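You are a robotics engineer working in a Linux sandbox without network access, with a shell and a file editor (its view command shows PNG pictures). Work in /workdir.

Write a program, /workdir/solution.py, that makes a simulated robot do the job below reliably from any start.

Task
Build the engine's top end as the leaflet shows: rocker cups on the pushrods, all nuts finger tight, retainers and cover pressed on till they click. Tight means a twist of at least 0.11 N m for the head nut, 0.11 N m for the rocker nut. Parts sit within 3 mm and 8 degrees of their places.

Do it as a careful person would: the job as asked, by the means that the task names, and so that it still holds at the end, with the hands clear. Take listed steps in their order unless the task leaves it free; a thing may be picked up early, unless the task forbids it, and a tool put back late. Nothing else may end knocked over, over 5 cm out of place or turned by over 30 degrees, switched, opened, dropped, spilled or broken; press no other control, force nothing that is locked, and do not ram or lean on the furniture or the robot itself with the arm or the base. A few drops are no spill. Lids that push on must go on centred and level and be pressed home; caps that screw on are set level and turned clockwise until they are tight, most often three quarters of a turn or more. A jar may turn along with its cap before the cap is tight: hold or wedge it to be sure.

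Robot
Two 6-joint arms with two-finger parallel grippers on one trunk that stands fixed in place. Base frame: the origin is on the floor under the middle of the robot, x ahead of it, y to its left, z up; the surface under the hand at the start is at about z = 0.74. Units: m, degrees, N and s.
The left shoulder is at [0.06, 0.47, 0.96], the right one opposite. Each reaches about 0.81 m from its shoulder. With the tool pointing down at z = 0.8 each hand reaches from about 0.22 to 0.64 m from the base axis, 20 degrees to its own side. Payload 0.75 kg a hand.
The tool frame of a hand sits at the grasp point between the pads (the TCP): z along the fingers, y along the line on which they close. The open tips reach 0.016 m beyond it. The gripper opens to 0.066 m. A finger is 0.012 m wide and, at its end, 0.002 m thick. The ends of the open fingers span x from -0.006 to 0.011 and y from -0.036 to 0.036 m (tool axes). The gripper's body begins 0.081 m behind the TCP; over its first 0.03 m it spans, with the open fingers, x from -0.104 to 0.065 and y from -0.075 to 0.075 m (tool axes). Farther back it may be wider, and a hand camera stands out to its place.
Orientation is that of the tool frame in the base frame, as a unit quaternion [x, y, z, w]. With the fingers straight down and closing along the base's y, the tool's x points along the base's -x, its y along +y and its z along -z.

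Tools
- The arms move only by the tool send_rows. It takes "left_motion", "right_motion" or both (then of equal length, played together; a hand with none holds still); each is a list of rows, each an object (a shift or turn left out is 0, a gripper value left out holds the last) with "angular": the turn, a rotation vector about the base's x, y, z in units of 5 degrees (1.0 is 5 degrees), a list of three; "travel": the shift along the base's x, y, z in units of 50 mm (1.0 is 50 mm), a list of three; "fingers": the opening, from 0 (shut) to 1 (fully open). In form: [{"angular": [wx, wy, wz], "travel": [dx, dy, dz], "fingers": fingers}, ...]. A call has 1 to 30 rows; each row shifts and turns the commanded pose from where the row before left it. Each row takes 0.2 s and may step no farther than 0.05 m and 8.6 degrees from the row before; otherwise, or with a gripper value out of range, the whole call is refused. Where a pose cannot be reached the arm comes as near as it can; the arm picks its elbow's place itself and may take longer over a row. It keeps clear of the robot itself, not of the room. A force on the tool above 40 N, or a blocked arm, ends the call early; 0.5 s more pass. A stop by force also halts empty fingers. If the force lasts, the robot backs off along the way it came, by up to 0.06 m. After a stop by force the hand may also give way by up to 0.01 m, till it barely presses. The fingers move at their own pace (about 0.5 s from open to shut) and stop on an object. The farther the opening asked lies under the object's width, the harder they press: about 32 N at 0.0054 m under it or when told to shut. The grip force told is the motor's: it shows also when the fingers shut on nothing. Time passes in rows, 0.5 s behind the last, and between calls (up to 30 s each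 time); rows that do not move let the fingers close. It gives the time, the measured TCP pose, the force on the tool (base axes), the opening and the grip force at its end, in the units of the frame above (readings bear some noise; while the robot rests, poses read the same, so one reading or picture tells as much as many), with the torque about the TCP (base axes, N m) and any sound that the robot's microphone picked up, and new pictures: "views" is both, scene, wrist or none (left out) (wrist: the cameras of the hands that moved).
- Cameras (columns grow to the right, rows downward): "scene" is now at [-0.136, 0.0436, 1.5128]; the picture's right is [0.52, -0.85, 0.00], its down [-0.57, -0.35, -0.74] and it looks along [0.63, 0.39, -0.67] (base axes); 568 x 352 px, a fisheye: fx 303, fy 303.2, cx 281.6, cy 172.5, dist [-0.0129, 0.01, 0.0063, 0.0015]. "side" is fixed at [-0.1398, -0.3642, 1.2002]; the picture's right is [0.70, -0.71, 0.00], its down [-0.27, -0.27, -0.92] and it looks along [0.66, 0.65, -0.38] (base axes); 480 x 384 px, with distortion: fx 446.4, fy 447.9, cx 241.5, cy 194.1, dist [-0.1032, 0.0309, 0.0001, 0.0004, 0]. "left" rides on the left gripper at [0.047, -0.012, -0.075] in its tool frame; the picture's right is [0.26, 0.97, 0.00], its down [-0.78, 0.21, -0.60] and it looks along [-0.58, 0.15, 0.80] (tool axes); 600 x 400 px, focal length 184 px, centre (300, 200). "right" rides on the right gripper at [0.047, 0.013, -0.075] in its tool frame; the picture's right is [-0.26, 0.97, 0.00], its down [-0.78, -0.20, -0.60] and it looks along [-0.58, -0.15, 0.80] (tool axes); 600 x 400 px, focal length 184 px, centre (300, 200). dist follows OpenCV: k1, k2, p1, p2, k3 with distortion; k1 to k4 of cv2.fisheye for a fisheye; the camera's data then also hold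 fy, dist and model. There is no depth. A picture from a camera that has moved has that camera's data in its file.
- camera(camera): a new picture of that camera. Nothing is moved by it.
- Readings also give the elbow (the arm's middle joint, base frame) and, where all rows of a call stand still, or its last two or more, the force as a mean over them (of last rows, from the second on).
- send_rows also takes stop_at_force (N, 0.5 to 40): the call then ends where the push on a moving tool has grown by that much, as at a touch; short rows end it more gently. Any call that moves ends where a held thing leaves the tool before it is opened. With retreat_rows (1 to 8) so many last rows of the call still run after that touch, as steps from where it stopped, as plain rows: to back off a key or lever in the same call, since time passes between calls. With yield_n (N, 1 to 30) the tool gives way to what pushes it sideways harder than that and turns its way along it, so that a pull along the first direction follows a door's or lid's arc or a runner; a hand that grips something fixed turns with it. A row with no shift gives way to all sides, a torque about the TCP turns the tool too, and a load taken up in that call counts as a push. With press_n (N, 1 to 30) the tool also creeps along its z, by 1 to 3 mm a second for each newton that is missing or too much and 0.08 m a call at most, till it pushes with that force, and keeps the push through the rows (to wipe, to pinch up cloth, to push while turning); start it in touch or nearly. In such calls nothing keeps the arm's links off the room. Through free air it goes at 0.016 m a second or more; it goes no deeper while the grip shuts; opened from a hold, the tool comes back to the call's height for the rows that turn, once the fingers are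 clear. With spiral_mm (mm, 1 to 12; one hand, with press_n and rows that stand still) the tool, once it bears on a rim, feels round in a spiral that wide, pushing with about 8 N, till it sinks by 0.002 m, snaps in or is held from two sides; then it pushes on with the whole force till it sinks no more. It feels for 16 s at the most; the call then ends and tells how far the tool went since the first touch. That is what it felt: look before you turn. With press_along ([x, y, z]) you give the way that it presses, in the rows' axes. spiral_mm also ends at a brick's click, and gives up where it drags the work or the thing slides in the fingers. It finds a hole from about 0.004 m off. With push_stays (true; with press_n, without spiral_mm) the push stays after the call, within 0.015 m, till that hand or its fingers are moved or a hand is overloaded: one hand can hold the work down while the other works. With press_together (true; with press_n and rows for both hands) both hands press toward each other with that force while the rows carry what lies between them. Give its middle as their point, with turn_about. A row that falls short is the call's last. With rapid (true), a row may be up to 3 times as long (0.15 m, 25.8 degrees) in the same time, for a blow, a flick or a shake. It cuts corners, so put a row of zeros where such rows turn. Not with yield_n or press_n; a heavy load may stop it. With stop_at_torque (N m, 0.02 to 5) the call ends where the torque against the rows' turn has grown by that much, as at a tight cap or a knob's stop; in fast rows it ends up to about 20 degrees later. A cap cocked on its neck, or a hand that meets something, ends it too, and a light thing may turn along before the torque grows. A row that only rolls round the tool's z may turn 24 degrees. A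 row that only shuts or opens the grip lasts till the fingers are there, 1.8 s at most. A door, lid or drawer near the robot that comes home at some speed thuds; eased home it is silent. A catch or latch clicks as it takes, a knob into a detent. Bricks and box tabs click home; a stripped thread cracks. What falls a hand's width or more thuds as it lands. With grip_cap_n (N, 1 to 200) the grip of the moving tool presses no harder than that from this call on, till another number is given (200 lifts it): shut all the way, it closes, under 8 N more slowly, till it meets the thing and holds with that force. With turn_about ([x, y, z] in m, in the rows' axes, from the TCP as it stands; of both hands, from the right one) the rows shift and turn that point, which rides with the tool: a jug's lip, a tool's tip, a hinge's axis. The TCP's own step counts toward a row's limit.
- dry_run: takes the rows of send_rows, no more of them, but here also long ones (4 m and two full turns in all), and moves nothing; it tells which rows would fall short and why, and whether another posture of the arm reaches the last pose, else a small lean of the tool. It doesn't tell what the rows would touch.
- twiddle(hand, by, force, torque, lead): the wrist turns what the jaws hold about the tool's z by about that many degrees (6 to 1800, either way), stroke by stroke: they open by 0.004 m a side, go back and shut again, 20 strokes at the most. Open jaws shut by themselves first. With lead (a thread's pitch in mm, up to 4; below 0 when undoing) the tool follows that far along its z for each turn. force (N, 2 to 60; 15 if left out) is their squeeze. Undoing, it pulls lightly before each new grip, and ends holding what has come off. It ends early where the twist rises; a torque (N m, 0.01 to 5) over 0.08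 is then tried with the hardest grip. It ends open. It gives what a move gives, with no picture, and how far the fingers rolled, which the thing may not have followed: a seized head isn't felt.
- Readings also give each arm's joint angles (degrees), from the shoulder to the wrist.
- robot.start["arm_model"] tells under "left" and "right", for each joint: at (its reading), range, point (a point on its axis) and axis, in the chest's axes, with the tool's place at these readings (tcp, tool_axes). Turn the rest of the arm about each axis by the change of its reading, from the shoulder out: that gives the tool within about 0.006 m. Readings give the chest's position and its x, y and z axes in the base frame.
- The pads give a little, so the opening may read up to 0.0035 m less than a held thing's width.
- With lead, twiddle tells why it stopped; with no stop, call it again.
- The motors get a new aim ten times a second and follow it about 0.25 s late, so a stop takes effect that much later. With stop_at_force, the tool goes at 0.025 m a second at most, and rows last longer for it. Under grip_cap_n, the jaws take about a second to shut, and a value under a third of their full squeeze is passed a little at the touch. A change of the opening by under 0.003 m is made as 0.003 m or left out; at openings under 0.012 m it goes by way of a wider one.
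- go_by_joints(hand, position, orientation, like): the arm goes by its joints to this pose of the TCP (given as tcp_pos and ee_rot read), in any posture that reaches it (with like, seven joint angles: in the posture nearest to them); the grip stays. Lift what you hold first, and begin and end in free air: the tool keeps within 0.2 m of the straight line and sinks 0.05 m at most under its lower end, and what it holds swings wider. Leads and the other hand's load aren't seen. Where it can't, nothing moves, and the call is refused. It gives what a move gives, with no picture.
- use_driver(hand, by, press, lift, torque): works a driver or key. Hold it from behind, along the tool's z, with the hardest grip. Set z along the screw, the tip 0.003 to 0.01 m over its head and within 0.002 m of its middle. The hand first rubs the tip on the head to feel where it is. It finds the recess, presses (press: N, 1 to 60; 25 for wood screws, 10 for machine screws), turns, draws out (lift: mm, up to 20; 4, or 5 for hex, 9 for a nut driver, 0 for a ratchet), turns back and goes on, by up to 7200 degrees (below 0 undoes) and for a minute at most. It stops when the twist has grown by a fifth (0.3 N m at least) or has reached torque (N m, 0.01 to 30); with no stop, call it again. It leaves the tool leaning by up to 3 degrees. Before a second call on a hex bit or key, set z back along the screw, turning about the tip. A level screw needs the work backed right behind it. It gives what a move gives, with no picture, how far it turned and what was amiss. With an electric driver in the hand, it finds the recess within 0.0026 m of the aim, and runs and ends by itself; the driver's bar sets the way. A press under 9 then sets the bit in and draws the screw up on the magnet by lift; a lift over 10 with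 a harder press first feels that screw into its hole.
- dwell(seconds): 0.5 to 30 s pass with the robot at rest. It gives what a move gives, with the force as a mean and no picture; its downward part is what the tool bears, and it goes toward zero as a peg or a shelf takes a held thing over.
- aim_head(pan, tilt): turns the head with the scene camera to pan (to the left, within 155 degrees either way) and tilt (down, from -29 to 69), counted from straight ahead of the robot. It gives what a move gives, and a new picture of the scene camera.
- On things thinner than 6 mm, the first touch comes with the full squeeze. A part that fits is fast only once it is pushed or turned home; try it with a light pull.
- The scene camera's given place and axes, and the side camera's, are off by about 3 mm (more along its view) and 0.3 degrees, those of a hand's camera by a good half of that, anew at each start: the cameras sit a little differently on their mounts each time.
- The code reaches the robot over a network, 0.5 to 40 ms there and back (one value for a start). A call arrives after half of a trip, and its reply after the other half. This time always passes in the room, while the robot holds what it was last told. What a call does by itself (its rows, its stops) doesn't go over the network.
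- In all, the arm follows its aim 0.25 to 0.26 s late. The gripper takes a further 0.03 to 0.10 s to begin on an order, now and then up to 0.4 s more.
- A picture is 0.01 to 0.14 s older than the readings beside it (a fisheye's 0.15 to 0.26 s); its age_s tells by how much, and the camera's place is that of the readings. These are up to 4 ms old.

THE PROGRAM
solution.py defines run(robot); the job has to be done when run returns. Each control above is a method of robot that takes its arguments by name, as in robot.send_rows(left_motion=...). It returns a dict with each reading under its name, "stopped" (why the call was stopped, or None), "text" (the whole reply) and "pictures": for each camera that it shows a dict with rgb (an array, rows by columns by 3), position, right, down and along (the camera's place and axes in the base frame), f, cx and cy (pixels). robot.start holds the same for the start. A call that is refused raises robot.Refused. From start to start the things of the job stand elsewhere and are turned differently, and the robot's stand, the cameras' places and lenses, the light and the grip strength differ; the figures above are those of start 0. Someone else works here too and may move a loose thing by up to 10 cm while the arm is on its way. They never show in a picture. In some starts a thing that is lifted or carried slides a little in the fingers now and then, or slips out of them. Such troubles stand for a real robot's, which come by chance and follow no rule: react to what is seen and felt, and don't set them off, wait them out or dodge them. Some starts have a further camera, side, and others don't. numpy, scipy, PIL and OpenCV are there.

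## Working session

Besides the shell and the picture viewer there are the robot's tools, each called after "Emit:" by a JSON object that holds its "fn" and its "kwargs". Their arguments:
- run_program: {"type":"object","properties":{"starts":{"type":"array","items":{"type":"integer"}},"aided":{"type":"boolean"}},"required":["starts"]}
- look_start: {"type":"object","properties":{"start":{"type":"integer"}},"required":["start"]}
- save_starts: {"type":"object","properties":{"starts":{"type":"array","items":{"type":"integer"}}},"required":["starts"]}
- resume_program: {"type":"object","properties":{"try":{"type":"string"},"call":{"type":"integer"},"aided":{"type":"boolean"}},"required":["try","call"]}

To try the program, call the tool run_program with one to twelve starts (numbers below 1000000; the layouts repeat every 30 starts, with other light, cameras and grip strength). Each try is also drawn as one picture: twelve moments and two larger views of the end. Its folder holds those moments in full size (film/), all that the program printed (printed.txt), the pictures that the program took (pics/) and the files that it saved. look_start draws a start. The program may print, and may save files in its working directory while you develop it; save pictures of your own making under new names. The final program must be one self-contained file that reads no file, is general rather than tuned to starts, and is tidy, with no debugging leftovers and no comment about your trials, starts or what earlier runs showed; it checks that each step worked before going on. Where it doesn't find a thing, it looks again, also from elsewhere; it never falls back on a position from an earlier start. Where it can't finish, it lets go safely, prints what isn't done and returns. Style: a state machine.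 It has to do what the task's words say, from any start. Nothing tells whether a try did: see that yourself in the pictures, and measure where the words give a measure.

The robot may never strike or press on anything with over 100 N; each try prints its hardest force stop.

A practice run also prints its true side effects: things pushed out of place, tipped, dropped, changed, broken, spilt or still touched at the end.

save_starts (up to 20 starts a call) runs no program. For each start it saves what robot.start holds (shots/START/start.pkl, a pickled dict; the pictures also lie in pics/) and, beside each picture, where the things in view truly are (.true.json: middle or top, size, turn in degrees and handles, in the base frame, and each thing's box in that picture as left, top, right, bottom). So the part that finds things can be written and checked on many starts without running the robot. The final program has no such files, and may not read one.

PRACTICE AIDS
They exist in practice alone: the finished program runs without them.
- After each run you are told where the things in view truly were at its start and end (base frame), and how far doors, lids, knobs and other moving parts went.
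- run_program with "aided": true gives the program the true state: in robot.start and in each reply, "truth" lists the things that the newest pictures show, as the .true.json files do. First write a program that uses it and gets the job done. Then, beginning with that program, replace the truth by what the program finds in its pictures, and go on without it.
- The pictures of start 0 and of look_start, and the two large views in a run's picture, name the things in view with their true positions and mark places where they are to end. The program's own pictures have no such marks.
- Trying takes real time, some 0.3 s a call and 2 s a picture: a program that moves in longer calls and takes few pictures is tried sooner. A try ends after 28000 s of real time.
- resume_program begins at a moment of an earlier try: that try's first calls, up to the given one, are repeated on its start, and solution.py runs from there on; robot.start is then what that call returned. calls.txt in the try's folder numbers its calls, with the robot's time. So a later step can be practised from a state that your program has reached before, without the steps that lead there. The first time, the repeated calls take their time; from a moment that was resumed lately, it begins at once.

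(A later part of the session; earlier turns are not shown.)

```bash
cd /workdir; wc -l src/*.py dev/*.py; cat src/a_math.py src/b_shape.py src/c_parts.py
```

```text
    92 src/a_math.py
   125 src/b_shape.py
   196 src/c_parts.py
   197 src/d_vision.py
   159 src/e_arm.py
   167 src/f_world.py
    74 src/g_find.py
   153 src/h_hand.py
    76 src/i_survey.py
    61 src/j_plan.py
   110 src/k_work.py
     7 dev/ba1.py
    20 dev/ba2.py
    64 dev/ba3.py
    14 dev/draw.py
    51 dev/ex.py
    46 dev/g.py
    62 dev/h.py
    30 dev/kin.py
    13 dev/mont.py
    20 dev/ov.py
    99 dev/par.py
    16 dev/plot.py
    37 dev/rec.py
    27 dev/t1.py
    12 dev/t10.py
    30 dev/t2.py
    21 dev/t3.py
     6 dev/t4.py
    37 dev/t5.py
    18 dev/t6.py
    23 dev/t7.py
     5 dev/t8.py
    18 dev/t9.py
     7 dev/v.py
    25 dev/x1.py
    16 dev/x10.py
    12 dev/x11.py
    19 dev/x12.py
    18 dev/x2.py
    29 dev/x3.py
    26 dev/x4.py
    10 dev/x5.py
    22 dev/x6.py
    14 dev/x7.py
    15 dev/x8.py
    17 dev/x9.py
  2316 total
import math

import cv2
import numpy as np
from scipy.spatial.transform import Rotation

# ------------------------------------------------------------------ poses (mm, radians)

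DEG = math.pi / 180
UP = np.array([0.0, 0.0, 1.0])
norm = np.linalg.norm


def unit(v):
    return np.asarray(v, float) / (norm(v) + 1e-12)


def spin(vector):
    return cv2.Rodrigues(np.asarray(vector, float))[0]


def spin_vector(matrix):
    return Rotation.from_matrix(matrix).as_rotvec()


def frame(origin=(0, 0, 0), axes=np.eye(3)):
    pose = np.eye(4)
    pose[:3, :3], pose[:3, 3] = axes, origin
    return pose


def flat(x=0.0, y=0.0, z=0.0, yaw=0.0):
    return frame((x, y, z), spin((0, 0, yaw)))


def inverse(pose):
    return frame(-pose[:3, :3].T @ pose[:3, 3], pose[:3, :3].T)


def carry(pose, points):
    return np.asarray(points, float) @ pose[:3, :3].T + pose[:3, 3]


def heading(pose):
    return math.atan2(pose[1, 0], pose[0, 0])


def wrap(angle, period=2 * math.pi):
    return (angle + period / 2) % period - period / 2


def difference(pose, other):
    """The shift and the turn, in the outer frame, that lead from other to pose."""
    return np.r_[pose[:3, 3] - other[:3, 3], spin_vector(pose[:3, :3] @ other[:3, :3].T)]


def nudged(pose, change):
    return frame(pose[:3, 3] + change[:3], spin(change[3:]) @ pose[:3, :3])


def lean(pose):
    return math.acos(min(1.0, max(-1.0, pose[2, 2])))


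def adjoint(pose):
    """Turns a motion given in a body's own frame into the same motion in the outer frame."""
    (x, y, z), axes = pose[:3, 3], pose[:3, :3]
    result = np.zeros((6, 6))
    result[:3, :3] = result[3:, 3:] = axes
    result[:3, 3:] = np.array([[0, -z, y], [z, 0, -x], [-y, x, 0]]) @ axes
    return result


def raised(pose, height):
    return frame(pose[:3, 3] + height * UP, pose[:3, :3])


def slack(shift, turn, about=np.eye(4)):
    """Columns of one-sigma motions of a body: shifts (mm) along and turns (degrees)
    round the axes of the frame `about`, which is given in the body's own frame."""
    axes, origin = about[:3, :3], about[:3, 3]
    columns = [np.r_[axes[:, i] * s, 0, 0, 0] for i, s in enumerate(np.broadcast_to(shift, 3)) if s]
    columns += [np.r_[np.cross(origin, axes[:, i]), axes[:, i]] * t * DEG
                for i, t in enumerate(np.broadcast_to(turn, 3)) if t]
    return np.array(columns).T


def moved(pose, motion):
    """The pose after a small motion given in the body's own frame."""
    half = spin(motion[3:] / 2)
    return pose @ frame(half @ motion[:3], half @ half)


# ------------------------------------------------------------------ shapes


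class Shape:
    """What a camera can see of a thing (edges, outlines of upright cylinders) and the room it fills."""

    def __init__(self):
        self.edges = np.zeros((0, 7))      # point, direction, length
        self.outlines = np.zeros((0, 6))   # point on the axis, radius, side, length
        self.boxes = []                    # pose, half sizes
        self.cylinders = []                # x, y, radius, bottom, top

    def line(self, a, b, step=3.0):
        a, b = np.array(a, float), np.array(b, float)
        length = norm(b - a)
        n = int(length / step + 0.63) or 1
        points = a + np.outer((np.arange(n) + 0.5) / n, b - a)
        self.edges = np.r_[self.edges, np.c_[points, np.tile(np.r_[unit(b - a), length / n], (n, 1))]]
        return self

    def path(self, corners, z, step=3.0):
        for a, b in zip(corners, list(corners[1:]) + [corners[0]]):
            self.line((*a, z), (*b, z), step)
        return self

    def rectangle(self, x0, x1, y0, y1, z, step=3.0):
        return self.path([(x0, y0), (x1, y0), (x1, y1), (x0, y1)], z, step)

    def ring(self, x, y, z, r, n=14):
        a = (np.arange(n) + 0.5) * 2 * math.pi / n
        c, s = np.cos(a), np.sin(a)
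        self.edges = np.r_[self.edges, np.c_[x + r * c, y + r * s, z + 0 * a, -s, c, 0 * a, 0 * a + 2 * math.pi * r / n]]
        return self

    def solid(self, x0, x1, y0, y1, z0, z1):
        self.boxes.append((flat((x0 + x1) / 2, (y0 + y1) / 2, (z0 + z1) / 2), np.array([x1 - x0, y1 - y0, z1 - z0]) / 2))
        return self

    def box(self, x0, x1, y0, y1, z0, z1, step=3.0, foot=True):
        self.solid(x0, x1, y0, y1, z0, z1).rectangle(x0, x1, y0, y1, z1, step)
        if foot:
            self.rectangle(x0, x1, y0, y1, z0, step)
        if z1 - z0 > 12:
            for x in (x0, x1):
                for y in (y0, y1):
                    self.line((x, y, z0), (x, y, z1), step)
        return self

    def rod(self, x, y, r, z0, z1, top=True, foot=False, step=2.0):
        self.cylinders.append((x, y, r, z0, z1))
        n = int((z1 - z0) / step + 0.63) or 1
        for side in (-1, 1):
            rows = [(x, y, z0 + (i + 0.5) * (z1 - z0) / n, r, side, (z1 - z0) / n) for i in range(n)]
            self.outlines = np.r_[self.outlines, rows]
        for z, wanted in ((z1, top), (z0, foot)):
            if wanted:
                self.ring(x, y, z, r, 12 if r < 5.2 else 24)
        return self

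    def add(self, other, pose=np.eye(4), seen=True):
        """Takes in another shape that stands upright at pose."""
        if seen:
            e, o = other.edges, other.outlines
            self.edges = np.r_[self.edges, np.c_[carry(pose, e[:, :3]), e[:, 3:6] @ pose[:3, :3].T, e[:, 6]]]
            self.outlines = np.r_[self.outlines, np.c_[carry(pose, o[:, :3]), o[:, 3:]]]
        self.boxes += [(pose @ p, h) for p, h in other.boxes]
        for x, y, r, z0, z1 in other.cylinders:
            x, y, z = carry(pose, (x, y, z0))
            self.cylinders.append((x, y, r, z, z + z1 - z0))
        return self

    def contour(self, eye):
        """Points, directions and lengths of all edges and outlines, as seen from eye."""
        o = self.outlines
        away = eye[:2] - o[:, :2]
        far = np.maximum(norm(away, axis=1), 1e-6)
        angle = np.arctan2(away[:, 1], away[:, 0]) + o[:, 4] * np.arccos(np.minimum(o[:, 3] / far, 1))
        points = o[:, :3] + o[:, 3:4] * np.c_[np.cos(angle), np.sin(angle), 0 * angle]
        return (np.r_[self.edges[:, :3], points], np.r_[self.edges[:, 3:6], np.tile(UP, (len(o), 1))],
                np.r_[self.edges[:, 6], o[:, 5] * (far > 1.3 * o[:, 3])])

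    def hides(self, eye, points, grow=-0.3):
        """Which of the points lie behind this shape, seen from eye."""
        hidden = np.zeros(len(points), bool)
        for pose, half in self.boxes:
            start = (eye - pose[:3, 3]) @ pose[:3, :3]
            ray = (points - eye) @ pose[:3, :3] + 1e-9
            a, b = (-half - grow - start) / ray, (half + grow - start) / ray
            enter, leave = np.minimum(a, b).max(1), np.maximum(a, b).min(1)
            hidden |= (enter < leave) & (enter < 1) & (leave > 0)
        if self.cylinders:
            x, y, r, z0, z1 = np.array(self.cylinders).T
            ray = (points - eye)[:, :, None] + 1e-9
            dx, dy = eye[0] - x, eye[1] - y
            aa = ray[:, 0] ** 2 + ray[:, 1] ** 2
            bb = (ray[:, 0] * dx + ray[:, 1] * dy) / aa
            root = np.sqrt(np.maximum(bb ** 2 - (dx ** 2 + dy ** 2 - (r + grow) ** 2) / aa, 0))
            a, b = (z0 - grow - eye[2]) / ray[:, 2], (z1 + grow - eye[2]) / ray[:, 2]
            enter, leave = np.maximum(-bb - root, np.minimum(a, b)), np.minimum(-bb + root, np.maximum(a, b))
            hidden |= ((enter < leave) & (enter < 1) & (leave > 0)).any(1)
        return hidden

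    def skin(self):
        """Points on the edges of its solids."""
        points = [np.zeros((0, 3))]
        for pose, half in self.boxes:
            grid = np.stack(np.meshgrid(*[np.linspace(-h, h, int(h / 8) + 2) for h in half]), -1).reshape(-1, 3)
            points.append(carry(pose, grid[(abs(grid) > half - 1e-6).sum(1) >= 2]))
        a = np.arange(8) * math.pi / 4
        for x, y, r, z0, z1 in self.cylinders:
            points += [np.c_[x + r * np.cos(a), y + r * np.sin(a), 0 * a + z] for z in np.linspace(z0, z1, int((z1 - z0) / 15) + 2)]
        return np.concatenate(points)

    def distance(self, points):
        """How far each point is from the shape; below zero inside it."""
        best = np.full(len(points), 1e6)
        for pose, half in self.boxes:
            d = abs((points - pose[:3, 3]) @ pose[:3, :3]) - half
            best = np.minimum(best, norm(np.maximum(d, 0), axis=1) + np.minimum(d.max(1), 0))
        for x, y, r, z0, z1 in self.cylinders:
            d = np.c_[np.hypot(points[:, 0] - x, points[:, 1] - y) - r, abs(points[:, 2] - (z0 + z1) / 2) - (z1 - z0) / 2]
            best = np.minimum(best, norm(np.maximum(d, 0), axis=1) + np.minimum(d.max(1), 0))
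        return best

# ------------------------------------------------------------------ the kit
# The engine's parts share their axes: x along the long side, y toward the pushrods, z up from the part's foot.

TABLE = 740.0
STUDS = [(-54, -43), (54, 43), (54, -43), (-54, 43)]
DOWEL_HOLES = [(-54, -10), (54, -10)]
VALVES = [(-21.2, -24.2), (21.2, -24.2)]
ROCKER_STUDS = [(-21.2, 0), (21.2, 0)]
PUSHROD_HOLES = [(-21.1, 26.3), (21.1, 26.3)]
DECK = 82.0
STUD = 41.2
HEAD = 30.3


def hexagon(radius):
    return [(radius * math.cos(i * math.pi / 3), radius * math.sin(i * math.pi / 3)) for i in range(6)]


def block_shape():
    """Its origin lies on the deck."""
    shape = Shape().solid(-62, 62, -52, 52, -75, 0).rectangle(-62, 62, -52, 52, 0, 4).ring(0, -15, 0, 28.1, 40)
    shape.solid(-68.9, 68.9, -57.8, 57.8, -63, -9.5).rectangle(-68.9, 68.9, -57.8, 57.8, -9.5, 4)
    shape.solid(-88.8, 88.8, -74.2, 74.2, -DECK, -74.9).rectangle(-88.8, 88.8, -74.2, 74.2, -74.9, 5)
    for x, y in STUDS:
        shape.rod(x, y, 3.6, 0, STUD).ring(math.copysign(79.3, x), math.copysign(64.3, y), -69.9, 4.7)
    for x, y in DOWEL_HOLES:
        shape.ring(x, y, 0, 5.2)
    for x, y in PUSHROD_HOLES:
        shape.ring(x, y, 0, 3.7)
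    return shape


def gasket_shape():
    shape = Shape().rectangle(-62, 62, -52, 52, 2).ring(0, -15, 2, 27.5, 40)
    shape.solid(-62, 62, 12.5, 52, 0, 2).solid(-62, 62, -52, -42.5, 0, 2)
    shape.solid(-62, -27.5, -52, 52, 0, 2).solid(27.5, 62, -52, 52, 0, 2)
    for holes, radius in ((STUDS, 4.7), (DOWEL_HOLES, 5.4), (PUSHROD_HOLES, 4.95)):
        for x, y in holes:
            shape.ring(x, y, 2, radius)
    return shape


def head_shape():
    top = Shape().solid(-69, 69, -58, 58, -HEAD + 2, -0.5).rectangle(-69, 69, -58, 58, -0.5, 4)
    top.solid(-62, 62, -52, 52, -HEAD, 0).solid(-11, 11, -66, -57, -27, -5)
    top.solid(-34.3, 34.3, -41, 41, 0, 5.4).rectangle(-34.3, 34.3, -41, 41, 5.4).box(-28.1, 28.1, -8, 8, 5.4, 24.2, foot=False)
    for holes, z, radius in ((STUDS, 0.3, 4.75), (DOWEL_HOLES, 0.3, 5.45), (PUSHROD_HOLES, 5.5, 3.7)):
        for x, y in holes:
            top.ring(x, y, z, radius)
    for x, y in ROCKER_STUDS:
        top.rod(x, y, 6.05, 24.2, 41.8).rod(x, y, 2.9, 41.8, 57.9)
    for x, y in VALVES:
        top.rod(x, y, 6.2, 5.4, 12.6, foot=True).rod(x, y, 2.85, 12.6, 37.5)
    return Shape().add(top, flat(z=HEAD))


def nut_shape(radius, bore, height, flange=0.0):
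    shape = Shape().path(hexagon(radius), height, 2).path(hexagon(bore), height, 2)
    shape.cylinders.append((0, 0, radius * 0.87, 0, height))
    for x, y in hexagon(radius):
        shape.line((x, y, 2 if flange else 0), (x, y, height), 2)
    return shape.ring(0, 0, 0.8, flange, 20) if flange else shape.path(hexagon(radius), 0, 2)


def rocker_shape():
    shape = Shape().ring(0, 0, 12, 3.15).ring(0, 0, 12, 7.45, 20).ring(0, 25.1, 12, 7.4, 16).ring(0, 25.1, 15, 3.9)
    for side in (-1, 1):
        for z in (0, 12):
            shape.line((side * 6.4, -6, z), (side * 3.5, -30.9, z), 2).line((side * 6.4, 6, z), (side * 6.1, 21, z), 2)
    shape.line((-3.5, -30.9, 12), (3.5, -30.9, 12), 2)
    shape.cylinders += [(0, 0, 7.4, 0, 12), (0, 25.1, 7.4, 0, 12), (0, 25.1, 3.9, 0, 15)]
    return shape.solid(-3.5, 3.5, -30.9, 0, 0, 12).solid(-4.8, 4.8, -18, 0, 0, 12).solid(-6.1, 6.1, -7, 25, 0, 12)


def tray_shape():
    """Its origin lies on the board, in the middle of the row of head nuts."""
    shape = Shape().rectangle(-120.6, 126.5, -29.4, 207, 0, 6).solid(-120.6, 126.5, -29.4, 207, -10, 0)
    return shape.box(8, 113, 159.7, 200, 0, 34.7, 4).box(-111.8, -12, 159.4, 197, 0, 7, 4, foot=False)


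def leaflet_shape():
    """Its origin lies in the middle of the lower edge; it leans back toward y."""
    shape = Shape()
    corners = [(-210, 0, 0), (210, 0, 0), (210, 145, 262), (-210, 145, 262)]
    for a, b in zip(corners, corners[1:] + corners[:1]):
        shape.line(a, b, 8)
    shape.boxes.append((frame((0, 75, 129), spin((math.atan2(262, 145), 0, 0))), np.array([210, 150, 0.5])))
    return shape


def disc(radius, z, inner=0.0):
    """Points spread over a level disc or ring."""
    i = np.arange(24)
    r = np.sqrt(inner ** 2 + (radius ** 2 - inner ** 2) * (i + 0.5) / 24)
    return np.c_[r * np.cos(2.4 * i), r * np.sin(2.4 * i), 0 * r + z]


class Kind:
    """A sort of thing: how it looks, and how the fingers take it."""

    def __init__(self, name, shape, height, period=None, rest=0.0, tints=(), width=0.0, closings=None,
                 at=(0.0, 0.0), low=0.0, pinch=(3.3, 15.0), spare=12.0, force=200, tilt=0, weight=0.0):
        self.name, self.shape, self.height = name, shape, height
        self.skin = shape.skin()
        self.period = period and period * DEG    # the turn after which it looks the same; None if it is round
        self.rest = rest                         # height of its origin over the table, where it is laid out
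        self.tints = tints                       # colour, points that show it, weight
        self.width = width                       # between the pads
        self.closings = closings                 # headings of the line on which the fingers close; None for any
        self.at = np.array([*at, 0.0])           # the middle of the grip, seen from above
        self.low = low                           # how far over its origin the fingertips stay
        self.pinch = np.array([pinch[0], 0.0, pinch[1]])    # the point of the tool that comes over or on that middle
        self.spare = spare                       # the fingers come this much wider than the part
        self.force = force
        self.tilt = tilt                         # the best lean of the hand, in degrees
        self.weight = weight


BLOCK = Kind("block", block_shape(), STUD, 360, DECK, [("metal", disc(50, 0), 1), ("blue", disc(95, -75, 70), 4)])
TRAY = Kind("tray", tray_shape(), 35, 360, 10, [("wood", disc(115, 0), 1)], at=(3, 89))
LEAFLET = Kind("leaflet", leaflet_shape(), 262, 360, 0, [("paper", disc(60, 40) * (2.5, 0.3, 1), 1)])
GASKET = Kind("gasket", gasket_shape(), 2, 360, 14, [("copper", disc(55, 2), 1)],
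              39.5, (90, 270), (0, 32.25), -3.5, (3.0, 12.0), 9.0, 14)
CYLINDER_HEAD = Kind("head", head_shape(), 89, 360, 0, [("metal", disc(60, HEAD), 1), ("table", disc(110, 0, 90), 0.5)],
                     55.5, (0, 180), (0, -1.5), HEAD + 8, (3.3, 12.0), 11.0, tilt=40, weight=7.0)
COVER = Kind("cover", Shape().box(-38, 38, -44, 44, 0, 74).rod(0, 0, 14, 74, 88.8, foot=True), 88.8, 180, 0,
             [("red", disc(40, 55), 1)], 28, low=75.5, pinch=(2.0, 10.0), spare=16.0)
DOWEL = Kind("dowel", Shape().rod(0, 0, 4.9, 0, 20, foot=True), 20, width=10, low=11)
HEAD_NUT = Kind("head nut", nut_shape(7.35, 4.85, 22, 8.55), 22, 60, width=13, closings=range(30, 360, 60), low=7, pinch=(0.0, 8.0))
SPRING = Kind("spring", Shape().rod(0, 0, 9.5, 0, 21, foot=True).ring(0, 0, 21, 7.7, 20), 22, width=19.5, low=9, pinch=(2.5, 10.0))
RETAINER = Kind("retainer", Shape().rod(0, 0, 9.9, 0, 7.8, foot=True).ring(0, 0, 7.8, 3.5), 8, width=19.8, low=1.8)
PUSHROD = Kind("pushrod", Shape().rod(0, 0, 2.9, 0, 109, foot=True, step=3), 109, width=6, low=85, pinch=(3.0, 7.0), spare=14.0)
ROCKER = Kind("rocker", rocker_shape(), 15, 360, width=14.9, closings=(0, 180), low=2.5, pinch=(3.0, 12.0), spare=11.0)
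ROCKER_NUT = Kind("rocker nut", nut_shape(7.95, 3.55, 14), 14, 60, width=13.8, closings=range(30, 360, 60), low=3, pinch=(0.0, 10.0))

TRAY_PLACES = {
    DOWEL: [(-87, 180), (-37, 180)],
    HEAD_NUT: [(-87, 0), (-29, 0), (29, 0), (87, 0)],
    SPRING: [(-87, 120), (-37, 120)],
    RETAINER: [(-87, 60), (-37, 60)],
    PUSHROD: [(33, 180), (88, 180)],
    ROCKER: [(23, 90.7), (68, 90.7)],
    ROCKER_NUT: [(110, 60), (110, 120)],
}

# ------------------------------------------------------------------ the hand (tool frame)

OPEN = 66.0
TIP = 15.6
TIP_CORNERS = np.array([(-1.5, 0, TIP), (8.2, 0, TIP)])


def finger_section(z):
    """Back and front of a finger at z, and where its inner and outer face lie beyond half the gap."""
    up = TIP - z
    return -1.5 - 0.35 * up, 8.2 + 0.207 * up, 0.094 * up, 2.2 + 0.42 * up


def finger_points(levels):
    sections = [(finger_section(z), z) for z in levels]
    return np.array([(x, y, z) for (back, front, inner, outer), z in sections
                     for x in np.linspace(back, front, 4) for y in (inner, outer)])


FINGER = finger_points((TIP, 12, 8, 4, 0, -5, -10, -16, -22, -29, -36, -44, -55))
KNUCKLE = np.array([(x, y, z) for y in (7, 17, 27) for x, z in
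                    ((22, -43), (28, -45), (32, -52), (31, -59), (26, -64), (26, -70), (-27, -70), (-27, -55))], float)
BODY = np.r_[np.mgrid[-104:66:13, -75:76:15, -81:-80].reshape(3, -1).T,
             np.array([(x, y, z) for z in (-110, -150, -190) for x in (-104, -50, 10, 65) for y in (-75, 0, 75)]),
             np.array([(x, y, z) for x, z in ((35, -70), (48, -66), (62, -62), (72, -80)) for y in (-34, -12, 10)])]


def both_sides(points, gap):
    return [(points + (0, gap / 2, 0)) * (1, side, 1) for side in (-1, 1)]


def hand_points(gap):
    """Points all over the hand, and the room that each of them stands for."""
    points = np.concatenate(both_sides(FINGER, gap) + both_sides(KNUCKLE, gap) + [BODY])
    return points, np.interp(points[:, 2], (-70, -36, 0), (10, 3, 0))


def finger_shape(gap):
    """The edges of the fingers that the hand's camera sees against the room."""
    shape = Shape()
    for side in (-1, 1):
        y = gap / 2
        shape.line((-1.5, side * y, TIP), (8.2, side * y, TIP), 1.5)
        shape.line((-1.5, side * y, TIP), (-19.2, side * (y + 4.75), -35), 2.5)
        shape.line((8.2, side * (y + 2.2), TIP), (16.0, side * (y + 18.05), -22), 2.5)
    return shape


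def pointing(yaw, tilt=0.0, roll=0.0):
    """Tool axes with the fingers down, the camera looking toward yaw, and the fingers leaning that way by tilt."""
    return spin(yaw * UP) @ spin((0, -tilt, 0)) @ spin((roll, 0, 0)) @ np.diag([-1.0, 1.0, -1.0])
```

```bash
cd /workdir; cat src/d_vision.py src/e_arm.py
```

```text
# ------------------------------------------------------------------ seeing


# Log ratios against the table: red to green, brightness, blue to green; and how much they scatter.
TINTS = {
    "table": ((0.0, -0.1, 0.0), (0.06, 0.35, 0.05)),
    "copper": ((0.5, 0.0, -0.25), (0.12, 0.3, 0.09)),
    "metal": ((0.11, 0.1, 0.14), (0.07, 0.3, 0.05)),
    "wood": ((0.24, 0.38, -0.13), (0.08, 0.25, 0.07)),
    "red": ((1.0, -0.6, 0.06), (0.25, 0.4, 0.12)),
    "blue": ((-0.12, -0.25, 0.44), (0.13, 0.35, 0.12)),
    "paper": ((0.07, 0.65, 0.16), (0.07, 0.13, 0.06)),
    "dark": ((0.2, -0.9, 0.16), (0.1, 0.3, 0.07)),
}


def sample(image, where):
    """Values of an image at an array of (column, row) places."""
    grid = np.ascontiguousarray(where, np.float32).reshape(len(where), -1, 2)
    values = cv2.remap(image, grid, None, cv2.INTER_LINEAR, borderMode=cv2.BORDER_CONSTANT)
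    return values.reshape(where.shape[:-1] + image.shape[2:])


class Fit:
    """Where a shape was found: its pose in the camera's frame, and how well it fits."""

    def __init__(self, pose, offset, spread, support, length):
        self.pose = pose
        self.offset = offset      # from the guess, in sigmas
        self.spread = spread      # covariance of the offset
        self.support = support    # share of the visible outline that the picture bears out
        self.length = length      # of the visible outline, in pixels


class Picture:
    def __init__(self, data):
        self.rgb = np.asarray(data["rgb"])
        self.focal = np.array([data["f"], data.get("fy", data["f"])], float)
        self.centre = np.array([data["cx"], data["cy"]], float) - 0.5
        self.fisheye = np.array(data["dist"], float) if data.get("model") == "fisheye" else None
        axes = Rotation.from_matrix(np.array([data["right"], data["down"], data["along"]]).T).as_matrix()
        self.pose = frame(np.array(data["position"]) * 1000, axes)
        self.free = np.zeros(self.rgb.shape[:2], np.uint8)
        self.free[2:-2, 2:-2] = 1
        self.colour = cv2.GaussianBlur(self.rgb.astype(np.float32), (0, 0), 0.6)
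        self.du = cv2.Scharr(self.colour, cv2.CV_32F, 1, 0, scale=1 / 32)
        self.dv = cv2.Scharr(self.colour, cv2.CV_32F, 0, 1, scale=1 / 32)
        uu, vv, uv = (self.du ** 2).sum(2), (self.dv ** 2).sum(2), (self.du * self.dv).sum(2)
        self.faint = max(3.0, 2.5 * float(np.sqrt(np.percentile(uu + vv, 40))))
        self.grain = np.dstack([uu - vv, 2 * uv]) / (uu + vv + 4 * self.faint ** 2)[..., None]

    def project(self, points):
        z = np.maximum(points[..., 2:], 1.0)
        xy = points[..., :2] / z
        if self.fisheye is not None:
            r = np.maximum(norm(xy, axis=-1, keepdims=True), 1e-9)
            t = np.arctan(r)
            xy = xy / r * t * np.polyval(np.r_[self.fisheye[::-1], 1], t * t)
        return xy * self.focal + self.centre

    def is_free(self, pixels):
        return sample(self.free, np.round(pixels)[:, None])[:, 0] > 0

    def cover(self, points, margin=2):
        """Takes the convex body round these points out of the picture's use."""
        corners = np.round(np.clip(self.project(points), -4000, 4000)).astype(np.int32)
        hull = cv2.convexHull(corners)
        cv2.fillConvexPoly(self.free, hull, 0)
        cv2.polylines(self.free, [hull], True, 0, 2 * margin)

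    def outline(self, shape, pose, screens=(), anywhere=False):
        """The visible contour points of a shape at pose: their places, their directions, and their pixel lengths."""
        eye = inverse(pose)[:3, 3]
        points, directions, lengths = shape.contour(eye)
        seen = carry(pose, points)
        pixels = self.project(seen)
        keep = np.flatnonzero((seen[:, 2] > 15) & (lengths > 0) & (self.is_free(pixels) | anywhere))
        if len(keep):
            keep = keep[~shape.hides(eye, points[keep])]
        for screen, place in screens:
            back = inverse(place)
            keep = keep[~screen.hides(back[:3, 3], carry(back, seen[keep]), 0.8)]
        ahead = self.project(carry(pose, points[keep] + directions[keep] * 0.1))
        return points[keep], directions[keep], norm(ahead - pixels[keep], axis=1) * 10 * lengths[keep]

    def linearise(self, pose, points, directions, motions):
        """Pixels, normals there, and how the pixels move with each of the motions."""
        pixels = self.project(carry(pose, points))
        along = self.project(carry(pose, points + directions * 0.1)) - pixels
        normals = along[:, ::-1] * (1, -1) / (norm(along, axis=1, keepdims=True) + 1e-9)
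        flow = [(self.project(carry(pose, points + 1e-3 * (m[:3] + np.cross(m[3:], points)))) - pixels) * 1e3 for m in motions.T]
        return pixels, normals, np.stack(flow, 2)

    def nearest_edges(self, pixels, normals, reach):
        """For each pixel: how far along its normal the likeliest edge lies, and how clear that is (0 to 1)."""
        steps = np.arange(-reach - 0.5, reach + 0.6, 0.5)
        where = pixels[:, None] + steps[:, None] * normals[:, None]
        du, dv = sample(self.du, where), sample(self.dv, where)
        nu, nv = normals[:, 0, None, None], normals[:, 1, None, None]
        across, along = norm(du * nu + dv * nv, axis=2), norm(du * nv - dv * nu, axis=2)
        before, here, after = across[:, :-2], across[:, 1:-1], across[:, 2:]
        clear = np.maximum(here ** 2 - 3 * along[:, 1:-1] ** 2, 0) / (here ** 2 + 2 * self.faint ** 2)
        clear *= (here >= before) & (here > after)
        place = steps[1:-1] + np.clip(0.25 * (after - before) / (2 * here - before - after + 1e-6), -0.25, 0.25)
        best = (clear * here ** 0.3 * np.exp(-(place / reach) ** 2)).argmax(1)
        rows = np.arange(len(pixels))
        return place[rows, best], clear[rows, best]

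    def refine(self, shape, guess, motions, offset, screens=(), reaches=(3.0, 2.5, 2.0, 1.5)):
        """Draws the shape on to the edges near it."""
        for i, reach in enumerate(reaches):
            pose = moved(guess, motions @ offset)
            if i % 2 == 0:
                points, directions, lengths = self.outline(shape, pose, screens)
                if len(points) < 6:
                    return Fit(pose, offset, np.eye(len(offset)), 0.0, 0.0)
                share = np.minimum(lengths, 4.0)
            pixels, normals, flow = self.linearise(pose, points, directions, motions)
            slope = np.einsum("ni,nik->nk", normals, flow)
            gap, clear = self.nearest_edges(pixels, normals, reach)
            step = np.zeros(len(offset))
            for width in (0.7 * reach, 0.45 * reach, 0.35 * reach):
                weight = share * clear / (1 + ((gap - slope @ step) / width) ** 2) ** 2
                sureness = (slope.T * weight) @ slope + np.eye(len(offset))
                step = np.linalg.solve(sureness, slope.T @ (weight * gap) - offset)
            offset = offset + step
        support = share @ (np.minimum(1.5 * clear, 1) * np.exp(-(gap - slope @ step) ** 2)) / share.sum()
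        return Fit(moved(guess, motions @ offset), offset, np.linalg.inv(sureness), support, share.sum())

    def candidates(self, shape, guess, motions, screens, count):
        """Offsets, within three sigma of the guess, at which the shape's outline runs with the picture's edges."""
        points, directions, lengths = self.outline(shape, guess, screens)
        if len(points) < 6:
            return []
        pick = np.linspace(0, len(points) - 1, min(len(points), 260)).astype(int)
        share = np.minimum(lengths[pick], 4.0)
        share /= share.sum()
        pixels, normals, flow = self.linearise(guess, points[pick], directions[pick], motions)
        doubled = np.c_[normals[:, 0] ** 2 - normals[:, 1] ** 2, 2 * normals[:, 0] * normals[:, 1]] * share[:, None]
        slope = np.einsum("ni,nik->nk", normals, flow)
        sizes, ways = np.linalg.eigh((slope.T * share) @ slope)
        sizes, ways = np.sqrt(np.maximum(sizes[::-1], 1e-9)), ways[:, ::-1]
        grain = cv2.GaussianBlur(self.grain * self.free[..., None], (0, 0), 0.8)
        beam = np.zeros((1, len(sizes)))
        for i in np.flatnonzero(sizes > 0.4):
            n = min(int(3 * sizes[i] / 1.2), 24)
            steps = np.linspace(-3, 3, 2 * n + 1) if n else np.zeros(1)
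            beam = (beam[:, None] + steps[:, None] * ways[:, i]).reshape(-1, len(sizes))
            beam = beam[norm(beam, axis=1) < 3.8]
            if i:
                where = pixels + np.einsum("nik,bk->bni", flow, beam, optimize=True)
                score = (sample(grain, where) * doubled).sum((1, 2)) - 0.003 * (beam ** 2).sum(1)
                beam = beam[np.argsort(-score)[:150]]
        chosen = []
        for offset in beam:
            if len(chosen) < count and all(norm((offset - c) @ ways * sizes) > 2.2 for c in chosen):
                chosen.append(offset)
        return chosen

    def fit(self, shape, guess, motions, screens=(), count=4):
        """The best pose of a shape near a guess; motions are the one-sigma ways in which the guess may be wrong."""
        offsets = [np.zeros(motions.shape[1])] + self.candidates(shape, guess, motions, screens, count)
        fits = [self.refine(shape, guess, motions, offset, screens) for offset in offsets]
        best = max(fits, key=lambda f: f.support - 0.003 * f.offset @ f.offset)
        return self.refine(shape, guess, motions, best.offset, screens, (2.0, 1.5))

    def tints(self, table):
        """For each colour in TINTS, how likely each pixel is to show it; table lists points that lie mostly on the table."""
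        level = np.log(self.colour + 12)
        tint = level - level[..., 1:2] * (1, 0, 1)
        pixels = self.project(table)
        seen = sample(tint, pixels[self.is_free(pixels)][:, None])[:, 0]
        green = seen[:, 0] + seen[:, 2]
        tint -= np.median(seen[(green < np.percentile(green, 60)) & (seen[:, 0] < np.percentile(seen[:, 0], 50))], axis=0)
        odds = {name: np.exp(-0.5 * (((tint - middle) / width) ** 2).sum(2)) for name, (middle, width) in TINTS.items()}
        total = sum(odds.values()) + 0.02
        return {name: (value / total).astype(np.float32) for name, value in odds.items()}

    def sweep(self, shape, camera, guess, span, step, yaws):
        """For each yaw, the pose near a guess at which the shape's outline runs best with the picture's edges; the best first."""
        shifts = np.mgrid[-span:span + 0.1:step, -span:span + 0.1:step, 0:1].reshape(3, -1).T
        grain = cv2.GaussianBlur(self.grain * self.free[..., None], (0, 0), 0.8)
        back, found = inverse(camera), []
        for yaw in yaws:
            pose = frame(guess[:3, 3], spin(yaw * UP) @ guess[:3, :3])
            points, directions, lengths = self.outline(shape, back @ pose, anywhere=True)
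            if len(points) < 6:
                continue
            pick = np.linspace(0, len(points) - 1, min(len(points), 200)).astype(int)
            _, normals, _ = self.linearise(back @ pose, points[pick], directions[pick], np.eye(6)[:, :1])
            share = np.minimum(lengths[pick], 4.0)
            doubled = np.c_[normals[:, 0] ** 2 - normals[:, 1] ** 2, 2 * normals[:, 0] * normals[:, 1]] * share[:, None]
            where = self.project(carry(back @ pose, points[pick]) + (shifts @ back[:3, :3].T)[:, None])
            score = (sample(grain, where) * doubled).sum((1, 2)) / share.sum()
            found.append((score.max(), frame(pose[:3, 3] + shifts[score.argmax()], pose[:3, :3])))
        return sorted(found, key=lambda f: -f[0])
# ------------------------------------------------------------------ the arm

MOVING = [0, 1, 3, 4, 5, 6]
WRIST = 200.0    # from the wrist's middle to the grasp point
REACH = 596.0    # from the shoulder to the wrist, short of a straight elbow


class Chain:
    """The joints of the left arm, as the robot describes them."""

    def __init__(self, start):
        model = start["arm_model"]["left"]
        chest = frame(np.array(start["chest position"]) * 1000)
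        self.rest = np.radians(model["at"])[MOVING]
        self.limits = np.radians(model["range"])[MOVING]
        self.points = carry(chest, np.array(model["point"])[MOVING] * 1000)
        self.axes = np.array([unit(model["axis"][j]) for j in MOVING])
        self.tool = chest @ frame(np.array(model["tcp"]) * 1000, Rotation.from_matrix(np.array(model["tool_axes"]).T).as_matrix())
        self.shoulder = self.points[1]

    def forward(self, q):
        """The tool's pose, and the motion that each joint gives it (base frame, about the grasp point)."""
        turn, shift, points, axes = np.eye(3), np.zeros(3), np.zeros((6, 3)), np.zeros((6, 3))
        for j in range(6):
            points[j], axes[j] = turn @ self.points[j] + shift, turn @ self.axes[j]
            turn = turn @ spin(self.axes[j] * (q[j] - self.rest[j]))
            shift = points[j] - turn @ self.points[j]
        pose = frame(shift, turn) @ self.tool
        return pose, np.c_[np.cross(axes, pose[:3, 3] - points), axes].T

    def pose(self, q):
        return self.forward(q)[0]

    def loads(self, q):
        """How hard the hand's weight turns each joint: the lever, in units of 0.3 m."""
        pose, motions = self.forward(q)
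        return -(motions[2] + np.cross(motions[3:].T, -120 * pose[:3, 2])[:, 2]) / 300

    def seed(self, pose):
        """Joint angles with the elbow up that bring the tool near to pose."""
        away = pose[:3, 3] - WRIST * pose[:3, 2] - self.shoulder
        bearing = math.atan2(away[1], away[0])
        bend = math.acos(min(norm(away) / 606, 0.99))
        rise = math.atan2(away[2], norm(away[:2]))
        facing = math.atan2(-pose[0, 1], pose[1, 1])
        return np.array([-bearing, 78.7 * DEG - bend - rise, 11.3 * DEG + 2 * bend, 0, 90 * DEG + rise - bend, wrap(facing - bearing)])


class Stiction:
    """How far the aim of each joint must lead before the joint follows; learnt from every free move."""

    def __init__(self, chain):
        self.chain = chain
        self.payload = 0.0
        self.terms = np.radians([[0, 0.2, -0.3, 0, -0.1, 0],         # sag
                                 [0, -1.0, 0, 0, -0.1, 0],           # sag by the hand's weight
                                 [0, -0.3, -0.2, -1.0, -0.7, 0],     # sag by the payload
                                 [0.15, 0.45, 0.4, 0.15, 0.3, 0.2],  # friction
                                 [0, 0.5, 0.1, 0, 0.1, 0],           # friction by the hand's weight
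                                 [0, 0.1, 0.05, 0.2, 0.1, 0]]).T     # friction by the payload
        sizes = [(0.3, 0.4, 0.2 if j < 3 else 0.8, 0.2, 0.25, 0.1 if j < 3 else 0.3) for j in range(6)]
        self.spread = np.array([np.diag(np.radians(size) ** 2) for size in sizes])

    def features(self, q, ways):
        loads, torques = self.chain.loads(q), -self.payload * self.chain.forward(q)[1][2] / 1000
        return np.c_[np.ones(6), loads, torques, ways, ways * abs(loads), ways * abs(torques)]

    def lead(self, q, ways):
        return (self.features(q, ways) * self.terms).sum(1)

    def learn(self, q, ways, leads):
        self.spread += np.diag(np.radians([0.04, 0.005, 0, 0.02, 0.005, 0]) ** 2)
        for j, feature in enumerate(self.features(q, ways)):
            if ways[j]:
                gain = self.spread[j] @ feature / (feature @ self.spread[j] @ feature + (0.15 * DEG) ** 2)
                self.terms[j] += gain * (leads[j] - feature @ self.terms[j])
                self.spread[j] -= np.outer(gain, feature @ self.spread[j])


class Arm:
    """Moves the left arm by its joint angles, leading each joint's aim through its friction."""

    def __init__(self, robot):
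        self.robot = robot
        self.chain = Chain(robot.start)
        self.stiction = Stiction(self.chain)
        self.take(robot.start)
        self.aim = self.q.copy()
        self.opening = OPEN
        self.aim_known = False

    def take(self, reply):
        """Notes a reply; the rounded joint angles are sharpened with the tool's pose."""
        q = np.radians(reply["left_joint angles"])[MOVING]
        read = frame(np.array(reply["left_tcp_pos"]) * 1000, Rotation.from_quat(reply["left_ee_rot"]).as_matrix())
        pose, motions = self.chain.forward(q)
        weights = np.r_[np.full(3, 1 / 0.06), np.full(3, 1 / (0.06 * DEG))]
        slope = np.r_[motions * weights[:, None], np.eye(6) / (0.04 * DEG)]
        self.q = q + np.linalg.lstsq(slope, np.r_[difference(read, pose) * weights, np.zeros(6)], rcond=None)[0]
        self.reply = reply
        self.gap = reply["left_finger_gap"] * 1000
        return reply

    def rows(self, aims):
        rows, last = [], self.chain.pose(self.aim)
        for aim in aims:
            step = difference(self.chain.pose(aim), last)
            parts = int(max(norm(step[:3]) / 46, norm(step[3:]) / (8 * DEG))) + 1
            for share in np.arange(1, parts + 1) / parts:
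                pose = self.chain.pose(self.aim + share * (aim - self.aim))
                step, last = difference(pose, last), pose
                rows.append({"travel": (step[:3] / 50).tolist(), "angular": (step[3:] / (5 * DEG)).tolist()})
            self.aim = aim
        return rows

    def send(self, rows, look=False, **options):
        for first in range(0, len(rows), 30):
            views = "wrist" if look and first + 30 >= len(rows) else "none"
            reply = self.take(self.robot.send_rows(left_motion=rows[first:first + 30], views=views, **options))
            if reply["stopped"] or "out of reach" in reply["text"]:
                self.lose_aim()
                return False
        return True

    def lose_aim(self):
        """After a call in which the robot changed the aim by itself."""
        self.aim = self.q.copy()
        self.aim_known = False

    def fix_aim(self):
        """Tells the robot the aim outright; for free air only."""
        pose = self.chain.pose(self.aim)
        self.take(self.robot.go_by_joints(hand="left", position=(pose[:3, 3] / 1000).tolist(),
                                          orientation=Rotation.from_matrix(pose[:3, :3]).as_quat().tolist(),
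                                          like=np.insert(np.degrees(self.q), 2, 0.0).tolist()))
        self.aim_known = True

    def follow(self, path, opening=None, look=False, free=True):
        """Runs through a list of joint angles, one for each row. Tells whether the call ran to its end."""
        before, ways, aims = self.q, np.zeros(6), []
        path = np.array(path)
        for i, (q, step) in enumerate(zip(path, np.diff(np.r_[[self.q], path], axis=0))):
            ways = np.where(abs(step) > 1e-5, np.sign(step), ways)
            if i == 0:
                aims.append(self.q + self.stiction.lead(self.q, 0.8 * ways))
            aims.append(q + self.stiction.lead(q, ways))
        rows = self.rows(aims) + [{}]
        if opening is not None:
            rows[len(rows) // 3]["fingers"], self.opening = opening / OPEN, opening
        done = self.send(rows, look)
        if done and free and self.aim_known:
            turned = ((self.q - np.r_[[before], path]) * ways).max(0) > 0.15 * DEG
            asked = ((path[-1] - np.r_[[before], path]) * ways).max(0) > 0.3 * DEG
            self.stiction.learn(self.q, ways * (turned | asked), self.aim - self.q)
        return done

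    def fingers(self, opening, look=False, **options):
        self.opening = opening
        return self.send([{"fingers": opening / OPEN}], look, **options)
```

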